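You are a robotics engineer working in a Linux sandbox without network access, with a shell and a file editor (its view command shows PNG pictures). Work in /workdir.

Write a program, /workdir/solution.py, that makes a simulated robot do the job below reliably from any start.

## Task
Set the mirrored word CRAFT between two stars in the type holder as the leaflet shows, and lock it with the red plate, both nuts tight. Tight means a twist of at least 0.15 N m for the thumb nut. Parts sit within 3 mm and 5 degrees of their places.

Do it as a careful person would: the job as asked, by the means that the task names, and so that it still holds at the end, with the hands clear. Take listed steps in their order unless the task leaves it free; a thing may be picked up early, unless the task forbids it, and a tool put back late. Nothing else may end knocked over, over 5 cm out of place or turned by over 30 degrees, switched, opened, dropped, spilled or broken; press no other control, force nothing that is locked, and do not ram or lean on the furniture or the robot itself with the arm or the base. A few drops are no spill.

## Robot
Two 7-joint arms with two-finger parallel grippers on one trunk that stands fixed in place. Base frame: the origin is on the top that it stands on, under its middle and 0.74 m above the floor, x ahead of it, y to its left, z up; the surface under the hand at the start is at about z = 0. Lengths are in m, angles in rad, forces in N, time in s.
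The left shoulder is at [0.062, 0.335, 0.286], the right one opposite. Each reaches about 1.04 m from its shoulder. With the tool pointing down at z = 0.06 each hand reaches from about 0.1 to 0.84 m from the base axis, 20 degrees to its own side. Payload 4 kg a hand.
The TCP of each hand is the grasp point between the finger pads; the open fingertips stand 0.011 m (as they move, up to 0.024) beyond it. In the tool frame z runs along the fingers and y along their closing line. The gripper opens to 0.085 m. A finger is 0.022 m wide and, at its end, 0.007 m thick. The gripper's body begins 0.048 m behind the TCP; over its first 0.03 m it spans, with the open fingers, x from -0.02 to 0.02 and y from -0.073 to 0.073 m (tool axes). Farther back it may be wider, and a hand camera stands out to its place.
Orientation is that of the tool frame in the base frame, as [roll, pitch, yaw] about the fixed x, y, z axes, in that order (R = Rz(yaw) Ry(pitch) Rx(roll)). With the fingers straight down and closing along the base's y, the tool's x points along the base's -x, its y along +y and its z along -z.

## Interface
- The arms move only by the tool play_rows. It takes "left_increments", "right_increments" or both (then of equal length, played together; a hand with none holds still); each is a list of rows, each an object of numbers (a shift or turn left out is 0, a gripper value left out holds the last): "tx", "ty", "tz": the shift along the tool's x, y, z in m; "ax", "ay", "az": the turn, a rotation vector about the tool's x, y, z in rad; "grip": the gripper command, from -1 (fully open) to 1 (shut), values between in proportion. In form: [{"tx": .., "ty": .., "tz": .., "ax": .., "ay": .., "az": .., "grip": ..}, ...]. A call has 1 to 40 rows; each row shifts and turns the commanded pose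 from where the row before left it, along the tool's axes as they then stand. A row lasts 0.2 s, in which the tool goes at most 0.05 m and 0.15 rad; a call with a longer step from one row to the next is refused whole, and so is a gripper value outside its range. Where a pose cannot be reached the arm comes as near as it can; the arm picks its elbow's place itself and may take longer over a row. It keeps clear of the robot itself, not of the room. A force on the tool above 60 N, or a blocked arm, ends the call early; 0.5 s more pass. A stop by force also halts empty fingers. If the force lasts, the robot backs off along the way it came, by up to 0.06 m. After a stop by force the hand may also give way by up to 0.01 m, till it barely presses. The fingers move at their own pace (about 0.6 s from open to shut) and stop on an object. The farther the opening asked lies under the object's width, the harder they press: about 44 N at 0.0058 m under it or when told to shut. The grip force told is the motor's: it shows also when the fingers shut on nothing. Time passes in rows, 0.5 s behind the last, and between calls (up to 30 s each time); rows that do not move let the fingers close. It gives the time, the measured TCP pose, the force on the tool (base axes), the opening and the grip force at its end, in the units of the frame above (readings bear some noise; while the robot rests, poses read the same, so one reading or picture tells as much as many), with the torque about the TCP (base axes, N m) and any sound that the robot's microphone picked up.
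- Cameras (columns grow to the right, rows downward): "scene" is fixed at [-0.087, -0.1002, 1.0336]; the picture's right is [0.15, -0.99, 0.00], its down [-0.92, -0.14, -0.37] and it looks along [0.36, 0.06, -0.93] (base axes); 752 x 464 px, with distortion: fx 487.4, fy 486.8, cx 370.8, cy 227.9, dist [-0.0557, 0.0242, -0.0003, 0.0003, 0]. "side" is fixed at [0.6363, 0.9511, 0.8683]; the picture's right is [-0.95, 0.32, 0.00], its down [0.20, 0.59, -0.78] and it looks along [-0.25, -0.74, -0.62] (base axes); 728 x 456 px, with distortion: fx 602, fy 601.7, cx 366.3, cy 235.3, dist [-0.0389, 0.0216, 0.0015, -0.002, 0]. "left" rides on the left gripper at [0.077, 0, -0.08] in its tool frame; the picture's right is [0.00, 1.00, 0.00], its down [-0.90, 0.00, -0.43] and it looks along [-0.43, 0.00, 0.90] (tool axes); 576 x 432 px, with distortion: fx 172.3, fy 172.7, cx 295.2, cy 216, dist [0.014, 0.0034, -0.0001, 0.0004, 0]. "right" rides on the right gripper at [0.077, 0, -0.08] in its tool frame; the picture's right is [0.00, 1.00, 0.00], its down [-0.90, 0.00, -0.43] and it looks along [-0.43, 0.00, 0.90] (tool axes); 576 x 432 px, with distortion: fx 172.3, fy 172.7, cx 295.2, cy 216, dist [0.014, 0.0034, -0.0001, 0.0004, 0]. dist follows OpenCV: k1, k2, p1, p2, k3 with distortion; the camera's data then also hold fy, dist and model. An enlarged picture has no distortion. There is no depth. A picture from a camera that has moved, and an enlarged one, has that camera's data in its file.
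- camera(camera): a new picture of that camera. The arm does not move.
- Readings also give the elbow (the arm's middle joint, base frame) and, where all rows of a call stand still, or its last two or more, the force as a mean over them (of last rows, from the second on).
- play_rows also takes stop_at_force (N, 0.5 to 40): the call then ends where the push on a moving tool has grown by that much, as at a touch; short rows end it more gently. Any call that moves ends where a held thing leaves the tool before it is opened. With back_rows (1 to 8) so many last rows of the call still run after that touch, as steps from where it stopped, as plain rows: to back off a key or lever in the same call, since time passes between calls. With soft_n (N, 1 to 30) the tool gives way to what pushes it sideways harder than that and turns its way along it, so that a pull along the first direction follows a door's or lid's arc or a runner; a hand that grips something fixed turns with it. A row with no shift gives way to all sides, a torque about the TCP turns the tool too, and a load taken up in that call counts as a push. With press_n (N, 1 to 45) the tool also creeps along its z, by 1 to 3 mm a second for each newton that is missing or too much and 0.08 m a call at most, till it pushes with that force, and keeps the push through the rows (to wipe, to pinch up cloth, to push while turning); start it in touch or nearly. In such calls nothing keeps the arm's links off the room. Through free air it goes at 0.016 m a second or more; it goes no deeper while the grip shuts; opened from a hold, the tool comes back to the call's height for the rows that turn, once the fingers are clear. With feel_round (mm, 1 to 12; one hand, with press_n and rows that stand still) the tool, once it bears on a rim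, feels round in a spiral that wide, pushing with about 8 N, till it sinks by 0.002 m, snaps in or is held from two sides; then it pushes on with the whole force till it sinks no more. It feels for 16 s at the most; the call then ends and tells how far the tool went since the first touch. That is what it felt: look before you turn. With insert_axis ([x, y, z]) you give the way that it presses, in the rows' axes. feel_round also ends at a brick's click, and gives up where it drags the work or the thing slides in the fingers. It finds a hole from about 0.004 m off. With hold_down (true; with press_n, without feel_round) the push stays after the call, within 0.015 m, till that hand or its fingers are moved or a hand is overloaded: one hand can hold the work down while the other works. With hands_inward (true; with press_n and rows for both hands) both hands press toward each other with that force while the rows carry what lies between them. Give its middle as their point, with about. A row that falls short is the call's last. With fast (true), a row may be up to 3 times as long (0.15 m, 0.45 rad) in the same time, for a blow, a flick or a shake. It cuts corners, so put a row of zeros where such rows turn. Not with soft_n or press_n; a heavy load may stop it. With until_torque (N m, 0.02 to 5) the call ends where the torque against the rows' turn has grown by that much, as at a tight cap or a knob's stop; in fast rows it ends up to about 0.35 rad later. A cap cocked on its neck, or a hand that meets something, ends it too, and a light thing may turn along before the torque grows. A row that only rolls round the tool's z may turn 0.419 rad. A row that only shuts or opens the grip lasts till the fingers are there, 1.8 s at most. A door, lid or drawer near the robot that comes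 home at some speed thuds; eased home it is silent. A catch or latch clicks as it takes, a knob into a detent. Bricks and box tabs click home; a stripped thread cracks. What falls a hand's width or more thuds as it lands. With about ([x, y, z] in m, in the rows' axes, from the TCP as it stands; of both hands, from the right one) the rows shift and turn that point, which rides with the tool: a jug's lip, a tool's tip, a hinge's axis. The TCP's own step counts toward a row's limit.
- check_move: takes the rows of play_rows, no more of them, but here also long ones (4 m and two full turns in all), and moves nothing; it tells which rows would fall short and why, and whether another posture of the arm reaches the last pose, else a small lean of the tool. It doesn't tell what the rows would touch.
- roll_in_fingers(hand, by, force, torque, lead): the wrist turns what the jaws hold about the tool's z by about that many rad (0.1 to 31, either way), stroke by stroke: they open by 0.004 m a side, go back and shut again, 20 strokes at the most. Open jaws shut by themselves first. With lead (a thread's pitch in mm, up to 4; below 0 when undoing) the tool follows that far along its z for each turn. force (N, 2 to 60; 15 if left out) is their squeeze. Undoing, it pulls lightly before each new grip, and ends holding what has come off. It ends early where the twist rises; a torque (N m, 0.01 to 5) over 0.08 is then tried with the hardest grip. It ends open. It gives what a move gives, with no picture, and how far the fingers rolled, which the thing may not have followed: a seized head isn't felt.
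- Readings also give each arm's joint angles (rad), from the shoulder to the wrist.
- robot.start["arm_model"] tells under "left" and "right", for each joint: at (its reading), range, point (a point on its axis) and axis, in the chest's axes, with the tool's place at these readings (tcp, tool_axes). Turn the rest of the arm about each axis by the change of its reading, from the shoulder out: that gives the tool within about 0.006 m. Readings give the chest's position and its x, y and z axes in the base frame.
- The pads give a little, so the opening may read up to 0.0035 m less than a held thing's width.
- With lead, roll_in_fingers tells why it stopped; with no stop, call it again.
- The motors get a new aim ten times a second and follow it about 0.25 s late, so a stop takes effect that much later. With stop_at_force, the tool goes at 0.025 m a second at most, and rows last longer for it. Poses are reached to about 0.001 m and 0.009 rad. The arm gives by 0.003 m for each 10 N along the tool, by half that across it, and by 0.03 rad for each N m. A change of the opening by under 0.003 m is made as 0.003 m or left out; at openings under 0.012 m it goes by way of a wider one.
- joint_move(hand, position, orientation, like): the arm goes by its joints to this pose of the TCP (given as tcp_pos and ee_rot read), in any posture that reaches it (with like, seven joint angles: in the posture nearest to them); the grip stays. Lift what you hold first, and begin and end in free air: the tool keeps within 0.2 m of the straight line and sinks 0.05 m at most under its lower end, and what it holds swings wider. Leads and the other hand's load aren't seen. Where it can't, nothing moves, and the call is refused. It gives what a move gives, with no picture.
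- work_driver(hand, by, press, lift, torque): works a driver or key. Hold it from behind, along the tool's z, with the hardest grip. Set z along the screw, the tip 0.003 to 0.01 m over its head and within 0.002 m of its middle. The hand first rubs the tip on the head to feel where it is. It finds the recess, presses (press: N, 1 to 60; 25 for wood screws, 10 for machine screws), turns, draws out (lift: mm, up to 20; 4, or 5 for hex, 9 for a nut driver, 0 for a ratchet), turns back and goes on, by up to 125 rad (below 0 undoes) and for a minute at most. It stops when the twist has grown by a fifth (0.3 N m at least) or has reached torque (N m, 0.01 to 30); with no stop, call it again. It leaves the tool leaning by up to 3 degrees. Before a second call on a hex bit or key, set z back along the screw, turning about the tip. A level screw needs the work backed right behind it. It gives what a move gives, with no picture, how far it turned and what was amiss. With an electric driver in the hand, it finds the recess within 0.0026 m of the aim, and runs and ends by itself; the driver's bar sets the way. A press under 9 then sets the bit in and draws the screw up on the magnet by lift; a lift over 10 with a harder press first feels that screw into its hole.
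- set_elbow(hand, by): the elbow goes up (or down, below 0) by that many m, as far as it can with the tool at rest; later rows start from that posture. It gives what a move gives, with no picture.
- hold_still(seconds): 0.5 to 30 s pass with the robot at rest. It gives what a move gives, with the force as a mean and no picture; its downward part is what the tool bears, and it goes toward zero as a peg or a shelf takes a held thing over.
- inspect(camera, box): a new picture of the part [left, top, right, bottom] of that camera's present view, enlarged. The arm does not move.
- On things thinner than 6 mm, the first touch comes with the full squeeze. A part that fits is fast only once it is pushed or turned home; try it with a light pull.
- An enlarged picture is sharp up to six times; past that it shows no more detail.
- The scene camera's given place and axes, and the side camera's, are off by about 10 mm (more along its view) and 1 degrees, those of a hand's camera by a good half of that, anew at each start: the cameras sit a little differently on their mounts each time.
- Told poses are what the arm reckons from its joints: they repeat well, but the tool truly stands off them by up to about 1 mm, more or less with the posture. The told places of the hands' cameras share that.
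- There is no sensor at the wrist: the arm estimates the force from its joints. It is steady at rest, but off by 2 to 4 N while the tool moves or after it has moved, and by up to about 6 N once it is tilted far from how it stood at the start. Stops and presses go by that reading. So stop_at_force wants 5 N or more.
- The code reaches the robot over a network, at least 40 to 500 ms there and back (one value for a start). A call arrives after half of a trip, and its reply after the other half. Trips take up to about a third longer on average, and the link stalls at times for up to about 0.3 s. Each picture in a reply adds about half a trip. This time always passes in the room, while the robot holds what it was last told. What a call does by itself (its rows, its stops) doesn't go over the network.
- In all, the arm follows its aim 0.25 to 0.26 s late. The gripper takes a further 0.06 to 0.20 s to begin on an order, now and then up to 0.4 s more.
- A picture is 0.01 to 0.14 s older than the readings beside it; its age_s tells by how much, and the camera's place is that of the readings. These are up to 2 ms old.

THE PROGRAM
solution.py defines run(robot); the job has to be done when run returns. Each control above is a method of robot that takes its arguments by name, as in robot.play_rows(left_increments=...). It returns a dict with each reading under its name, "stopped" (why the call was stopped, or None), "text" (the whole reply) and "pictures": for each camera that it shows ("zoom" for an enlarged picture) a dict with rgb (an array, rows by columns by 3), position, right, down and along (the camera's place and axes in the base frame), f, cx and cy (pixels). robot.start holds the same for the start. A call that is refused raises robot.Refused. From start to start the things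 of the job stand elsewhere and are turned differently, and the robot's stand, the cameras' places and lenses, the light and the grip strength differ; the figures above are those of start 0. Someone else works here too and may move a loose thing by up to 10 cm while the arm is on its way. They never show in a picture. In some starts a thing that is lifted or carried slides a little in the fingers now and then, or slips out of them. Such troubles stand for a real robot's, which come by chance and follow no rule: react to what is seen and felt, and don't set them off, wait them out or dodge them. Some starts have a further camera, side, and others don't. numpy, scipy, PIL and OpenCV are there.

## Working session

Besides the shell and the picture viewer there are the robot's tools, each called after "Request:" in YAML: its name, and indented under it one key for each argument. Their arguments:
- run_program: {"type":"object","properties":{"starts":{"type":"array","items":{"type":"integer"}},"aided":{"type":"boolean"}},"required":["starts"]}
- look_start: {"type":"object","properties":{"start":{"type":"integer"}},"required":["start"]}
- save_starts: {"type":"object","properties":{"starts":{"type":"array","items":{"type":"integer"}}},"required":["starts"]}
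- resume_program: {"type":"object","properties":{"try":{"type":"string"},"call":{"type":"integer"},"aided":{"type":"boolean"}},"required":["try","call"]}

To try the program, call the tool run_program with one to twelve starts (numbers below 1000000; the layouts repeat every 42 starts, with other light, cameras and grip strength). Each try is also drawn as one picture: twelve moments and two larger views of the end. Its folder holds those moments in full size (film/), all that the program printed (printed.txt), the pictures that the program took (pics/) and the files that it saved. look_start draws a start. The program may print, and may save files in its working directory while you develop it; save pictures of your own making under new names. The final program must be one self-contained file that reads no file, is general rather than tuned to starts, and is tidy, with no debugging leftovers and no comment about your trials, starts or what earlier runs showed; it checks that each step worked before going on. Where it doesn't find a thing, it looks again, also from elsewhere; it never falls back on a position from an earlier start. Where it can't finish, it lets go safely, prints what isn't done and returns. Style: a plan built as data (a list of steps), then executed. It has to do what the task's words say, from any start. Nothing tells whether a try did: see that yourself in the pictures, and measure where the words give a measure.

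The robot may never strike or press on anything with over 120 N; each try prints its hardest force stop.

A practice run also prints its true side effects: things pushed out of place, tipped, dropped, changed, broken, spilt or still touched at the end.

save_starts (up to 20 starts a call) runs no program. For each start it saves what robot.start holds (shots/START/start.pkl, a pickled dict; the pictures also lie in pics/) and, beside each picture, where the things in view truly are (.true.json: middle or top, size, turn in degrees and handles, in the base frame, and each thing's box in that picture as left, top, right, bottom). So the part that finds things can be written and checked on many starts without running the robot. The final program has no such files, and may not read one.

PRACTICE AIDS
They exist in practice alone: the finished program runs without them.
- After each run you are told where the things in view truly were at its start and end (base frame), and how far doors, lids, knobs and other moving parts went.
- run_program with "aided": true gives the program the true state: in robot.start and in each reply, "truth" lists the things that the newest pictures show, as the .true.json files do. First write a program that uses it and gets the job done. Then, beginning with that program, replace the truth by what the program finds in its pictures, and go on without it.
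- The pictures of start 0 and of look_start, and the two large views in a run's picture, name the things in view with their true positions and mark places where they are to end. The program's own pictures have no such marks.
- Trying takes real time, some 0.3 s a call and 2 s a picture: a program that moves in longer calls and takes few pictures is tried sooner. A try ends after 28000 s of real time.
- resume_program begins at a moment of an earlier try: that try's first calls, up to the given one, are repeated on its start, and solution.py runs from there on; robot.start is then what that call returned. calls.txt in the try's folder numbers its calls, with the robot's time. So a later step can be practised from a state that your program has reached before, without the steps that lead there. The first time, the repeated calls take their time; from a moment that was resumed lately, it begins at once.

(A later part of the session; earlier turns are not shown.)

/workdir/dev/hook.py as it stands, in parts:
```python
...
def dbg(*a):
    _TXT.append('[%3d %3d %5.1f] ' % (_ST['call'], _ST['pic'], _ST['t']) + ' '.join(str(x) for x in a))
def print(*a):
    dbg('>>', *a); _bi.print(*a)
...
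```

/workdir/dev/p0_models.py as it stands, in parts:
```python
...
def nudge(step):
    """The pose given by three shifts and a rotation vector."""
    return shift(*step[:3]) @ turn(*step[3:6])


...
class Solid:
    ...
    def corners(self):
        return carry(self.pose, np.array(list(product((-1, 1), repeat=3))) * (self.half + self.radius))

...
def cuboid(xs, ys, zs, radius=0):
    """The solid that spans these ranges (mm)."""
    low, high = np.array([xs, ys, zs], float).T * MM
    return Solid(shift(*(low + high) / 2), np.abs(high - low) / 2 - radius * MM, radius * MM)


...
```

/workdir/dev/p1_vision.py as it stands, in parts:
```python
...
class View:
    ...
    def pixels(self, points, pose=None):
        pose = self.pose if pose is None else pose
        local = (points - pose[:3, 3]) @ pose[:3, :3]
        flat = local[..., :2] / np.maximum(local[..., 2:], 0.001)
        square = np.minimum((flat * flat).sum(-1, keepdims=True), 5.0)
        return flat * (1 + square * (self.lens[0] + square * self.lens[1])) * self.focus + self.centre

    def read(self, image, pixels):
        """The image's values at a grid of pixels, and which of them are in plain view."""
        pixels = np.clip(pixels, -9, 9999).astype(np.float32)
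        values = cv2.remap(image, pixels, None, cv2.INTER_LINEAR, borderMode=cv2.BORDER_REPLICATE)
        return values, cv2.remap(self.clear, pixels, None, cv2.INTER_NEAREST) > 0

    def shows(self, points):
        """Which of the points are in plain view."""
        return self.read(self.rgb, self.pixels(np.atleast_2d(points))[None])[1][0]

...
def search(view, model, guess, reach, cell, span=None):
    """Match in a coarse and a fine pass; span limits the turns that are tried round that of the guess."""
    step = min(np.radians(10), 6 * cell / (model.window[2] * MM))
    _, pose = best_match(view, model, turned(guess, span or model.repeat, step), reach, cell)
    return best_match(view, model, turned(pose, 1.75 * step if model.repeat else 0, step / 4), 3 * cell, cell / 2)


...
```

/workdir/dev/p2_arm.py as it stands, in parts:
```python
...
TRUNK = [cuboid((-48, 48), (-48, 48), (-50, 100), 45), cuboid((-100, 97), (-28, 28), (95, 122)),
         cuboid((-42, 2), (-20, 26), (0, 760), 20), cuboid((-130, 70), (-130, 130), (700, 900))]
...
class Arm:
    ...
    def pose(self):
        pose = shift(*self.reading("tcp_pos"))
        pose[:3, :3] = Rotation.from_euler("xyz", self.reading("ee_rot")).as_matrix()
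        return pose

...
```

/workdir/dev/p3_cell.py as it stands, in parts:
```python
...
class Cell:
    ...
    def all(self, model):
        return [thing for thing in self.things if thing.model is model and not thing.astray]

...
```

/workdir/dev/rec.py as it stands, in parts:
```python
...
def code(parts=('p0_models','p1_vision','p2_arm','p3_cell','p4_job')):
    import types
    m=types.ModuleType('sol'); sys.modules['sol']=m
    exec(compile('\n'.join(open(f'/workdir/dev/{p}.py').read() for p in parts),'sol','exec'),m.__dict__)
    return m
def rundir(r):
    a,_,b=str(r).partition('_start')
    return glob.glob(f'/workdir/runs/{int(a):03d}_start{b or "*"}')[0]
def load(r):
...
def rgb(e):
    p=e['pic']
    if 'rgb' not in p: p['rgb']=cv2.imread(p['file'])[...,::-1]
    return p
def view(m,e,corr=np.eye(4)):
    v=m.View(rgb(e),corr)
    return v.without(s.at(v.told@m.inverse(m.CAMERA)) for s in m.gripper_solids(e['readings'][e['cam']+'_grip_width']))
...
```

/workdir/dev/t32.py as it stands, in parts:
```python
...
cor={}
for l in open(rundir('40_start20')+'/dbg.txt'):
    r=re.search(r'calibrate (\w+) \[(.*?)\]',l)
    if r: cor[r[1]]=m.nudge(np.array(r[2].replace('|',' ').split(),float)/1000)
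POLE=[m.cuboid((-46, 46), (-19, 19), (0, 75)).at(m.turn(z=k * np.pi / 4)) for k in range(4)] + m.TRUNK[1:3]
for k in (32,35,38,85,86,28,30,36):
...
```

View /workdir/v/a.png

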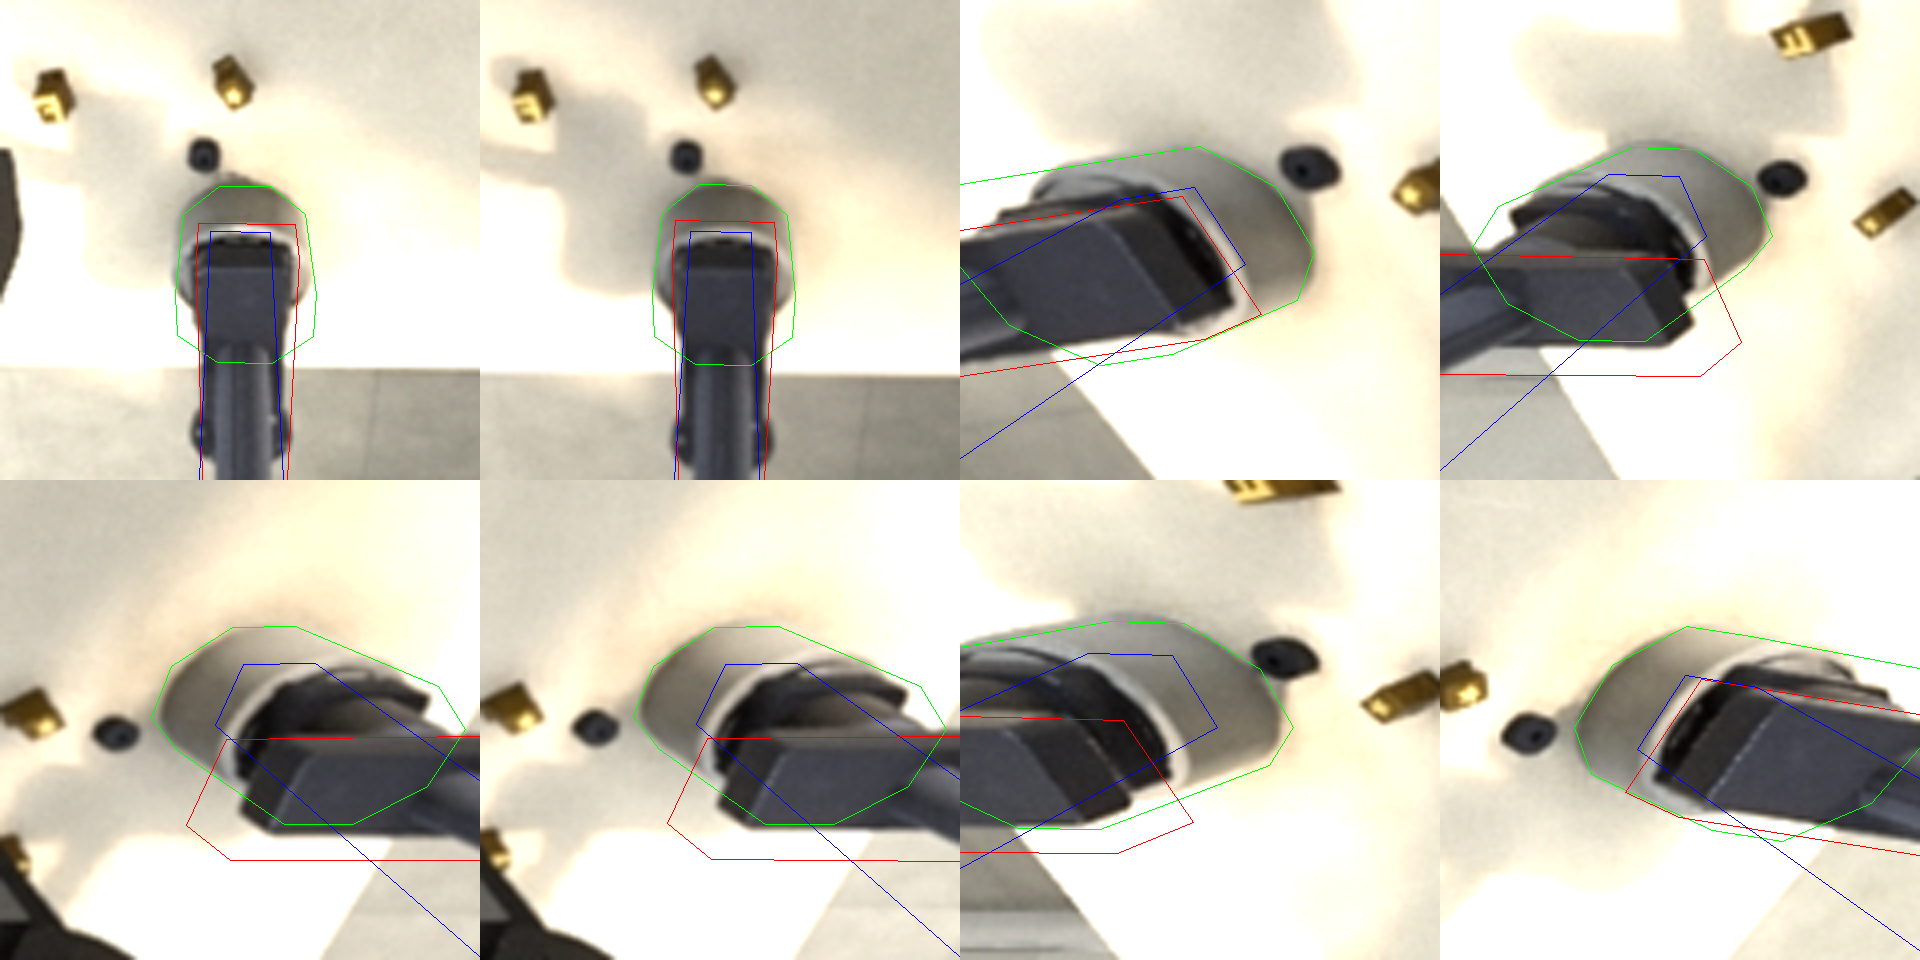

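```bash
cd /workdir/dev; cat > t33.py <<'E'
from rec import *
m=code()
run=sys.argv[1]
st,L=load(run); ims=[]
import re
cor={}
for l in open(rundir(run)+'/dbg.txt'):
    r=re.search(r'calibrate (\w+) \[(.*?)\]',l)
    if r: cor[r[1]]=m.nudge(np.array(r[2].replace('|',' ').split(),float)/1000)
# side elevation: project each picture on the plane y=0 (x from -0.25..0.15, z 0..0.45)
X,Z=np.meshgrid(np.arange(-250,150,1.0),np.arange(450,-20,-1.0))
for k in map(int,sys.argv[2:]):
    e=L[k-1]; v=view(m,e,cor[e['cam']])
    y0=0.022*np.sign(v.pose[1,3])
    im,_=v.read(v.rgb,v.pixels(np.dstack([X*1e-3,0*X+y0,Z*1e-3])))
    im=np.ascontiguousarray(np.clip(255*(im[...,::-1]/200)**0.6,0,255).astype(np.uint8))
    for x in range(-200,150,50): cv2.line(im,(x+250,0),(x+250,470),(0,255,0) if x==0 else (0,160,0),1)
    for z in range(0,450,50): cv2.line(im,(0,450-z),(400,450-z),(0,160,0),1)
    cv2.putText(im,'%d %s'%(k,np.round(v.pose[:3,3],2)),(5,15),0,0.5,(0,255,255),1); ims.append(im)
cv2.imwrite('/workdir/v/a.png',np.vstack([np.hstack(ims[:4]),np.hstack(ims[4:])]))
E
python3 - <<'E'
import sys; sys.path.insert(0,'/workdir/dev')
from rec import *
st,L=load('40_start20')
for k,e in enumerate(L):
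    if e['method']=='camera' and e['cam'] in('left','right') and abs(e['pic']['position'][1])>0.1 and e['pic']['position'][0]<0.45: print(k+1,np.array(e['pic']['position']),end='; ')
E
python3 t33.py 40_start20 11 28 85 86 38 36 30 39
```

```text
5 [0.44 0.25 0.4 ]; 12 [0.44 0.25 0.4 ]; 28 [ 0.44 -0.25  0.4 ]; 59 [ 0.33 -0.12  0.28]; 67 [0.33 0.12 0.28]; 85 [0.44 0.25 0.4 ]; 86 [ 0.44 -0.25  0.4 ]; 91 [ 0.33 -0.13  0.28]; 99 [0.33 0.13 0.28]; 123 [0.44 0.25 0.4 ]; 124 [ 0.44 -0.25  0.4 ]; 144 [ 0.33 -0.12  0.28]; 152 [0.33 0.13 0.28]; 169 [0.44 0.25 0.4 ]; 170 [ 0.44 -0.25  0.4 ]; 197 [ 0.33 -0.12  0.28]; 205 [0.33 0.12 0.28]; 228 [0.44 0.25 0.4 ]; 229 [ 0.44 -0.25  0.4 ]; 256 [ 0.33 -0.13  0.28]; 264 [0.33 0.12 0.28]; 297 [ 0.33 -0.12  0.28]; 313 [0.33 0.13 0.28]; 330 [0.44 0.25 0.4 ]; 331 [ 0.44 -0.25  0.4 ]; 339 [0.   0.15 0.28]; 347 [0.   0.15 0.28]; 355 [0.   0.15 0.28]; 363 [0.   0.15 0.28]; 371 [0.   0.15 0.28]; 380 [-0.01  0.14  0.28]; 389 [ 0.13 -0.1   0.28]; 397 [0.13 0.15 0.28]; 405 [ 0.13 -0.1   0.28]; 413 [0.13 0.15 0.28]; 422 [-0.01  0.14  0.28]; 431 [-0.01  0.14  0.28]; 
```

View /workdir/v/a.png

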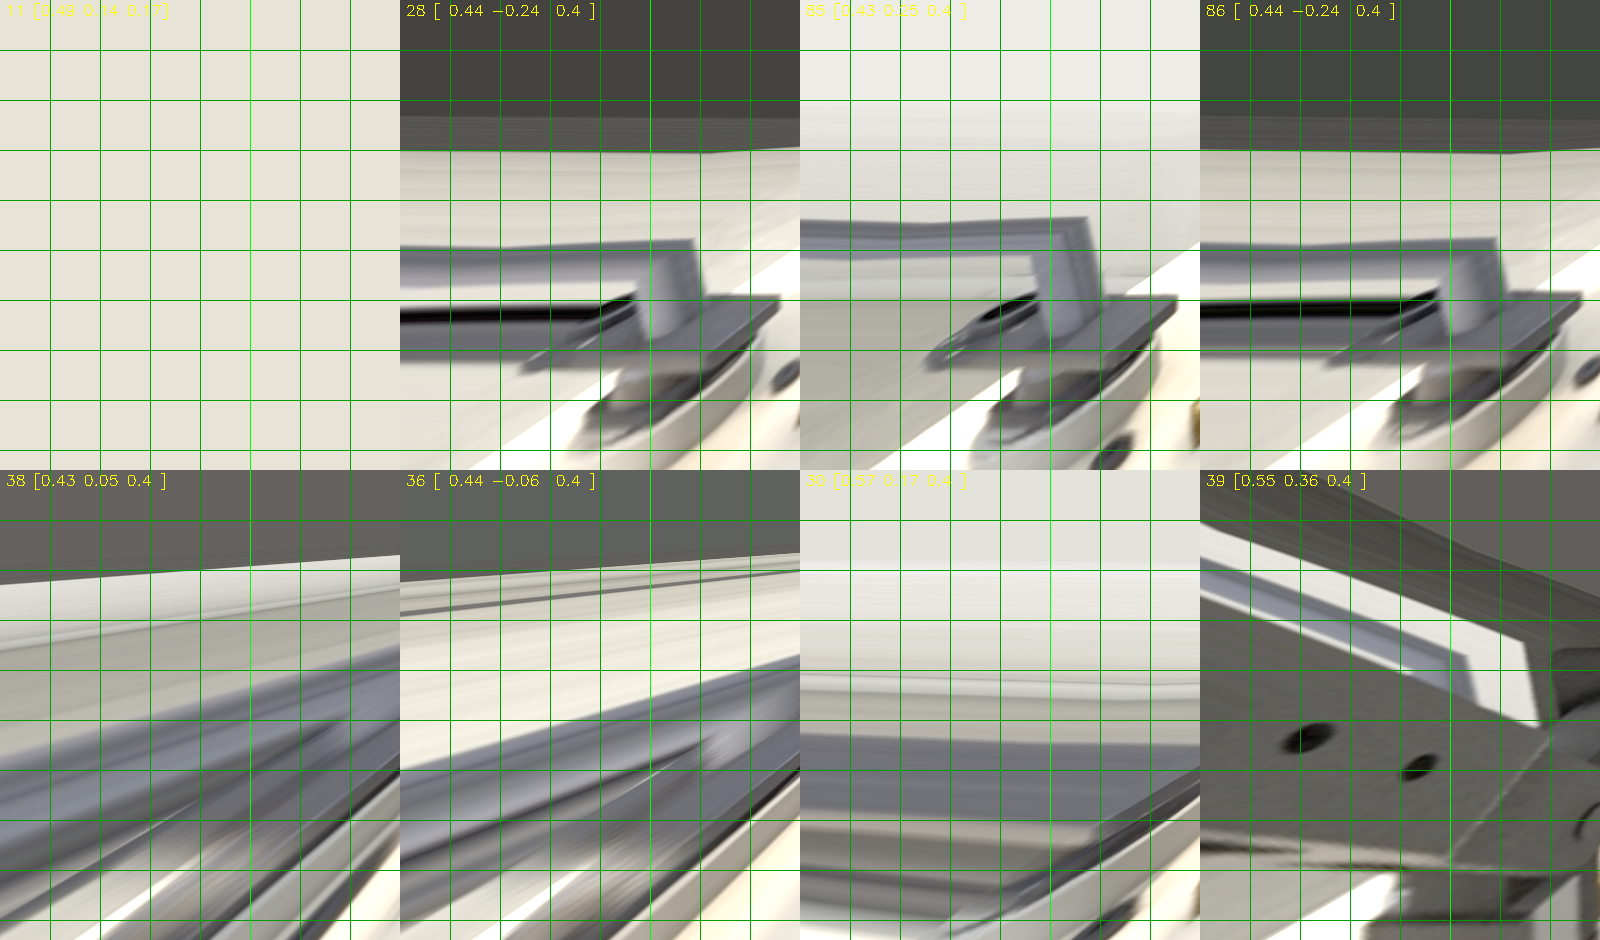

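```bash
cd /workdir/dev; cat > t34.py <<'E'
from rec import *
m=code()
run=sys.argv[1]
st,L=load(run); ims=[]
import re
cor={}
for l in open(rundir(run)+'/dbg.txt'):
    r=re.search(r'calibrate (\w+) \[(.*?)\]',l)
    if r: cor[r[1]]=m.nudge(np.array(r[2].replace('|',' ').split(),float)/1000)
S=eval(os.environ.get('S','m.TRUNK[1:3]'))
for k in map(int,sys.argv[2:]):
    e=L[k-1]; v=view(m,e,cor[e['cam']])
    im=np.ascontiguousarray(np.clip(255*(v.rgb[...,::-1]/220)**0.55,0,255).astype(np.uint8))
    p=v.pixels(np.array([[0.0,0.0,0.09]]))[0].astype(int)
    x0,y0=np.clip(p[0]-130,0,576-260),np.clip(p[1]-130,0,432-260)
    K=2.5
    im=cv2.resize(im[y0:,x0:][:260,:260],(650,650),interpolation=cv2.INTER_CUBIC)
    for j,s in enumerate(S):
        c=s.corners(); c[:,2]=np.minimum(c[:,2],0.2)
        for a in range(8):
            for b in (a^1,a^2,a^4):
                if b>a:
                    q=((v.pixels(np.linspace(c[a],c[b],8))-(x0,y0)+0.5)*K).astype(np.int32); cv2.polylines(im,[q],False,[(0,0,255),(255,0,0),(0,255,0)][j%3],1)
    cv2.putText(im,'%d %s'%(k,np.round(v.pose[:3,3],2)),(5,15),0,0.5,(0,255,255),1); ims.append(im)
cv2.imwrite('/workdir/v/a.png',np.vstack([np.hstack(ims[:3]),np.hstack(ims[3:])]))
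E
python3 t34.py 40_start20 339 389 397 59 67 35
```

```text
(no output)
```

View /workdir/v/a.png

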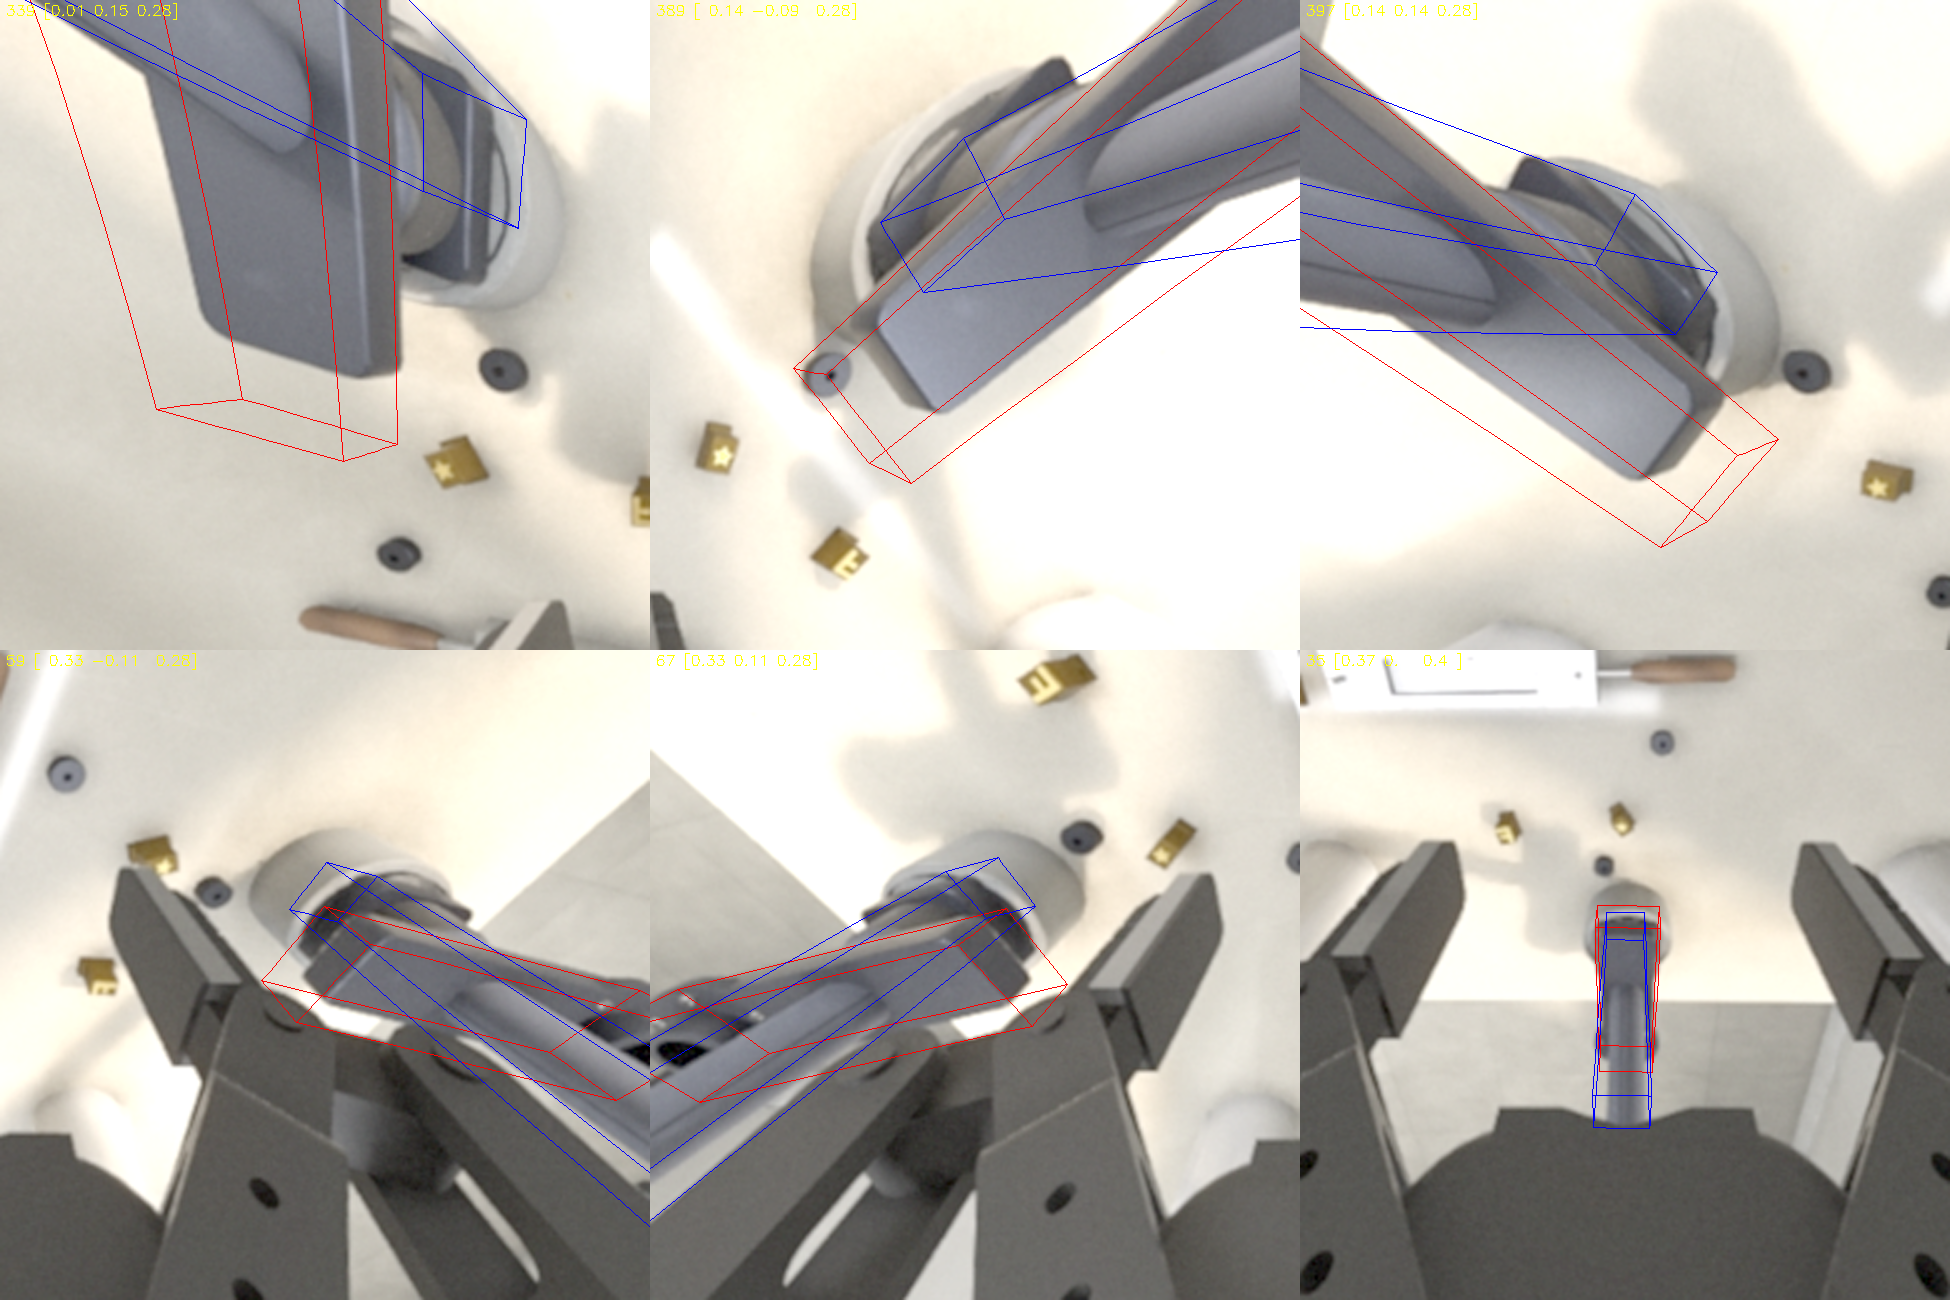

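```bash
cd /workdir/dev; cat > t35.py <<'E'
from rec import *
m=code()
run='40_start20'
st,L=load(run)
import re
cor={}
for l in open(rundir(run)+'/dbg.txt'):
    r=re.search(r'calibrate (\w+) \[(.*?)\]',l)
    if r: cor[r[1]]=m.nudge(np.array(r[2].replace('|',' ').split(),float)/1000)
from scipy.optimize import least_squares
V={}
for j,k in enumerate((339,389,397,59,67,35)):
    e=L[k-1]; v=view(m,e,cor[e['cam']]); p=v.pixels(np.array([[0.0,0.0,0.09]]))[0].astype(int)
    V[k]=v,np.array([np.clip(p[0]-130,0,576-260),np.clip(p[1]-130,0,432-260)]),np.array([j%3*650,j//3*650])
def tri(obs):
    f=lambda x:np.concatenate([(V[k][0].pixels(x[None])[0]-V[k][1]+0.5)*2.5+V[k][2]-p for k,p in obs.items()])
    r=least_squares(f,np.array([0.05,0,0.1])); print(r.x*1000,r.fun)
tri({339:(203,328),389:(874,322),397:(1636,482),59:(383,935),67:(1003,1005)})
tri({339:(358,379),389:(935,415),397:(1697,402),59:(330,1008),67:(950,935)})
tri({339:(402,372),397:(1727,402)})
tri({389:(1087,205),397:(1497,300),339:(285,152)})
E
python3 t35.py; S='[m.cuboid((-100,80),(-26,26),(92,108)),m.cuboid((-35,15),(-14,14),(108,700)),m.cuboid((-42,42),(-28,28),(55,68))]' python3 t34.py 40_start20 339 389 397 59 67 85
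```

```text
[ 70.66 -24.63 106.18] [ 2.55  2.45  1.   -2.61 -3.    0.96  0.18  3.1   4.48  1.14]
[ 71.13  23.03 106.17] [ 1.66  1.17  4.67  0.25 -2.16  1.52 -8.08 -7.07 -1.61  6.63]
[70.62 20.67 82.67] [-3.56 -0.35  3.35 -3.34]
[  6.83   1.45 100.13] [ -3.87  13.41   2.12  -0.58  -3.42 -13.09]
```

View /workdir/v/a.png

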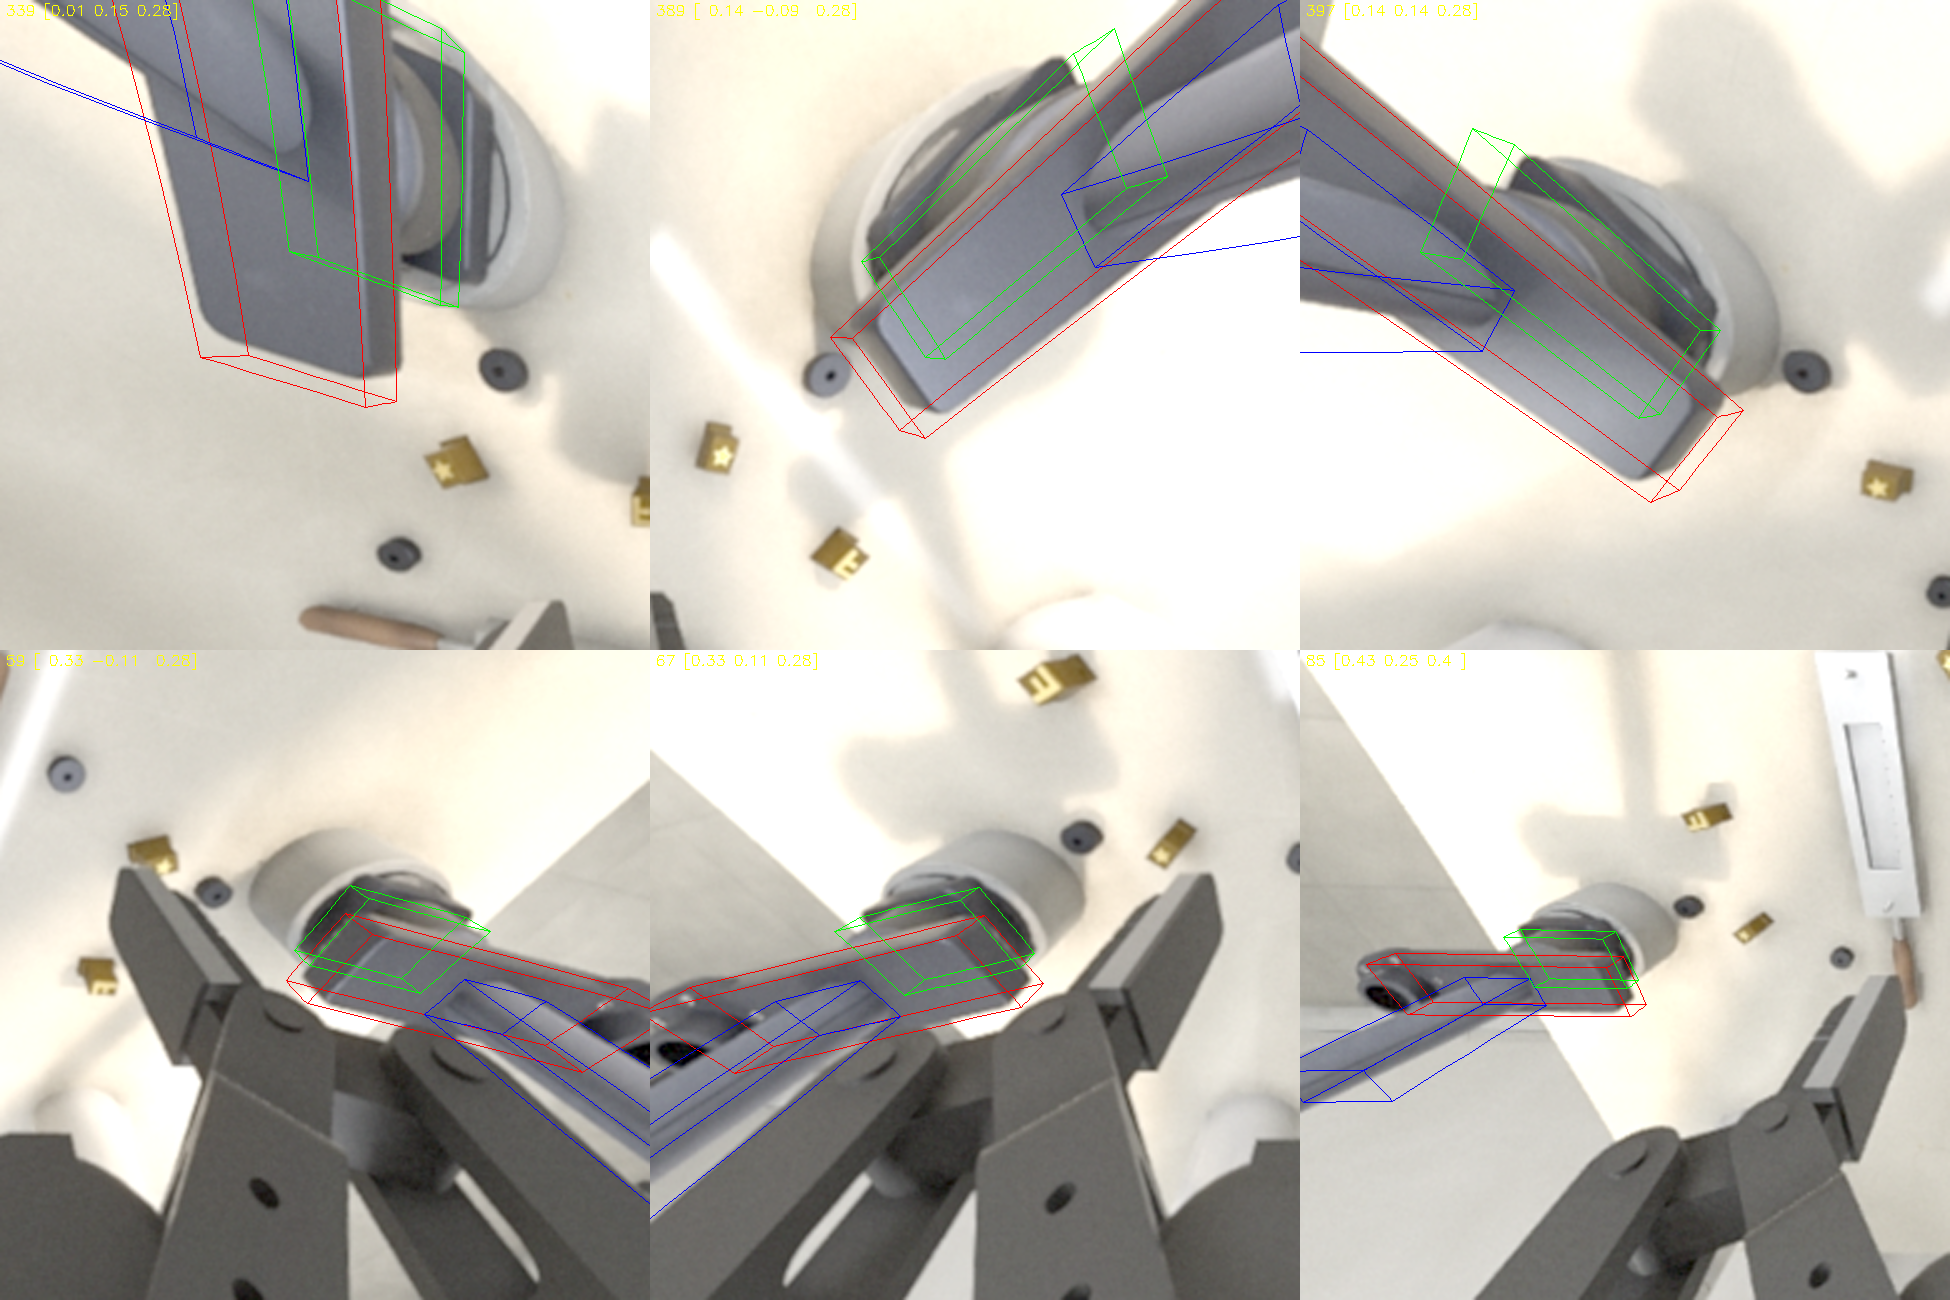

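```bash
cd /workdir/dev; cat > t36.py <<'E'
from rec import *
m=code()
import re
S=[m.cuboid((-125,73),(-25,25),(82,107)),m.cuboid((-38,12),(-15,15),(107,700))]
ims=[]
for run in sys.argv[1:]:
    st,L=load(run); cor={}
    for l in open(rundir(run)+'/dbg.txt'):
        r=re.search(r'calibrate (\w+) \[(.*?)\]',l)
        if r: cor[r[1]]=m.nudge(np.array(r[2].replace('|',' ').split(),float)/1000)
    best=None
    for e in L:
        if e['method']=='camera' and e['cam'] in cor:
            v=view(m,e,cor[e['cam']]); p=np.array([[0.07,0,0.1],[0,0,0.1],[0.04,0,0.]])
            if v.shows(p).all():
                d=np.linalg.norm(v.pose[:3,3]-p[0])
                if best is None or d<best[0]: best=d,v
    if not best: continue
    v=best[1]
    im=np.ascontiguousarray(np.clip(255*(v.rgb[...,::-1]/240)**0.65,0,255).astype(np.uint8))
    p=v.pixels(np.array([[0.0,0.0,0.09]]))[0].astype(int)
    x0,y0=np.clip(p[0]-80,0,576-160),np.clip(p[1]-80,0,432-160); K=2.5
    im=cv2.resize(im[y0:,x0:][:160,:160],(400,400),interpolation=cv2.INTER_CUBIC)
    for j,s in enumerate(S):
        c=s.corners(); c[:,2]=np.minimum(c[:,2],0.2)
        for a in range(8):
            for b in (a^1,a^2,a^4):
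                if b>a:
                    q=((v.pixels(np.linspace(c[a],c[b],8))-(x0,y0)+0.5)*K).astype(np.int32); cv2.polylines(im,[q],False,[(0,0,255),(255,0,0),(0,255,0)][j%3],1)
    cv2.putText(im,run,(5,15),0,0.5,(0,0,0),1); ims.append(im)
while len(ims)%4: ims.append(0*ims[0])
cv2.imwrite('/workdir/v/a.png',np.vstack([np.hstack(ims[i:i+4]) for i in range(0,len(ims),4)]))
E
python3 t36.py 40_start2 40_start25 40_start26 40_start28 40_start30 40_start31 40_start33 38_start16; grep -h "check " ../runs/0[234]*/dbg.txt | cut -c18-200 | sed 's/[0-9.]\+/N/g' | sort | uniq -c | sort -rn | head -8
```

```text
      8 heck right hand would fall short: row N (row N: joint N at its end (N is at the shoulder); short by N m and N rad; another posture of the arm reaches the last pose)
      4 heck right hand would fall short: row N, N, N (row N: joint N at its end (N is at the shoulder); short by N m and N rad; another posture of the arm reaches the last pose)
      4 heck right hand would fall short: row N, N (row N: joint N at its end (N is at the shoulder); short by N m and N rad; another posture of the arm reaches the last pose)
```

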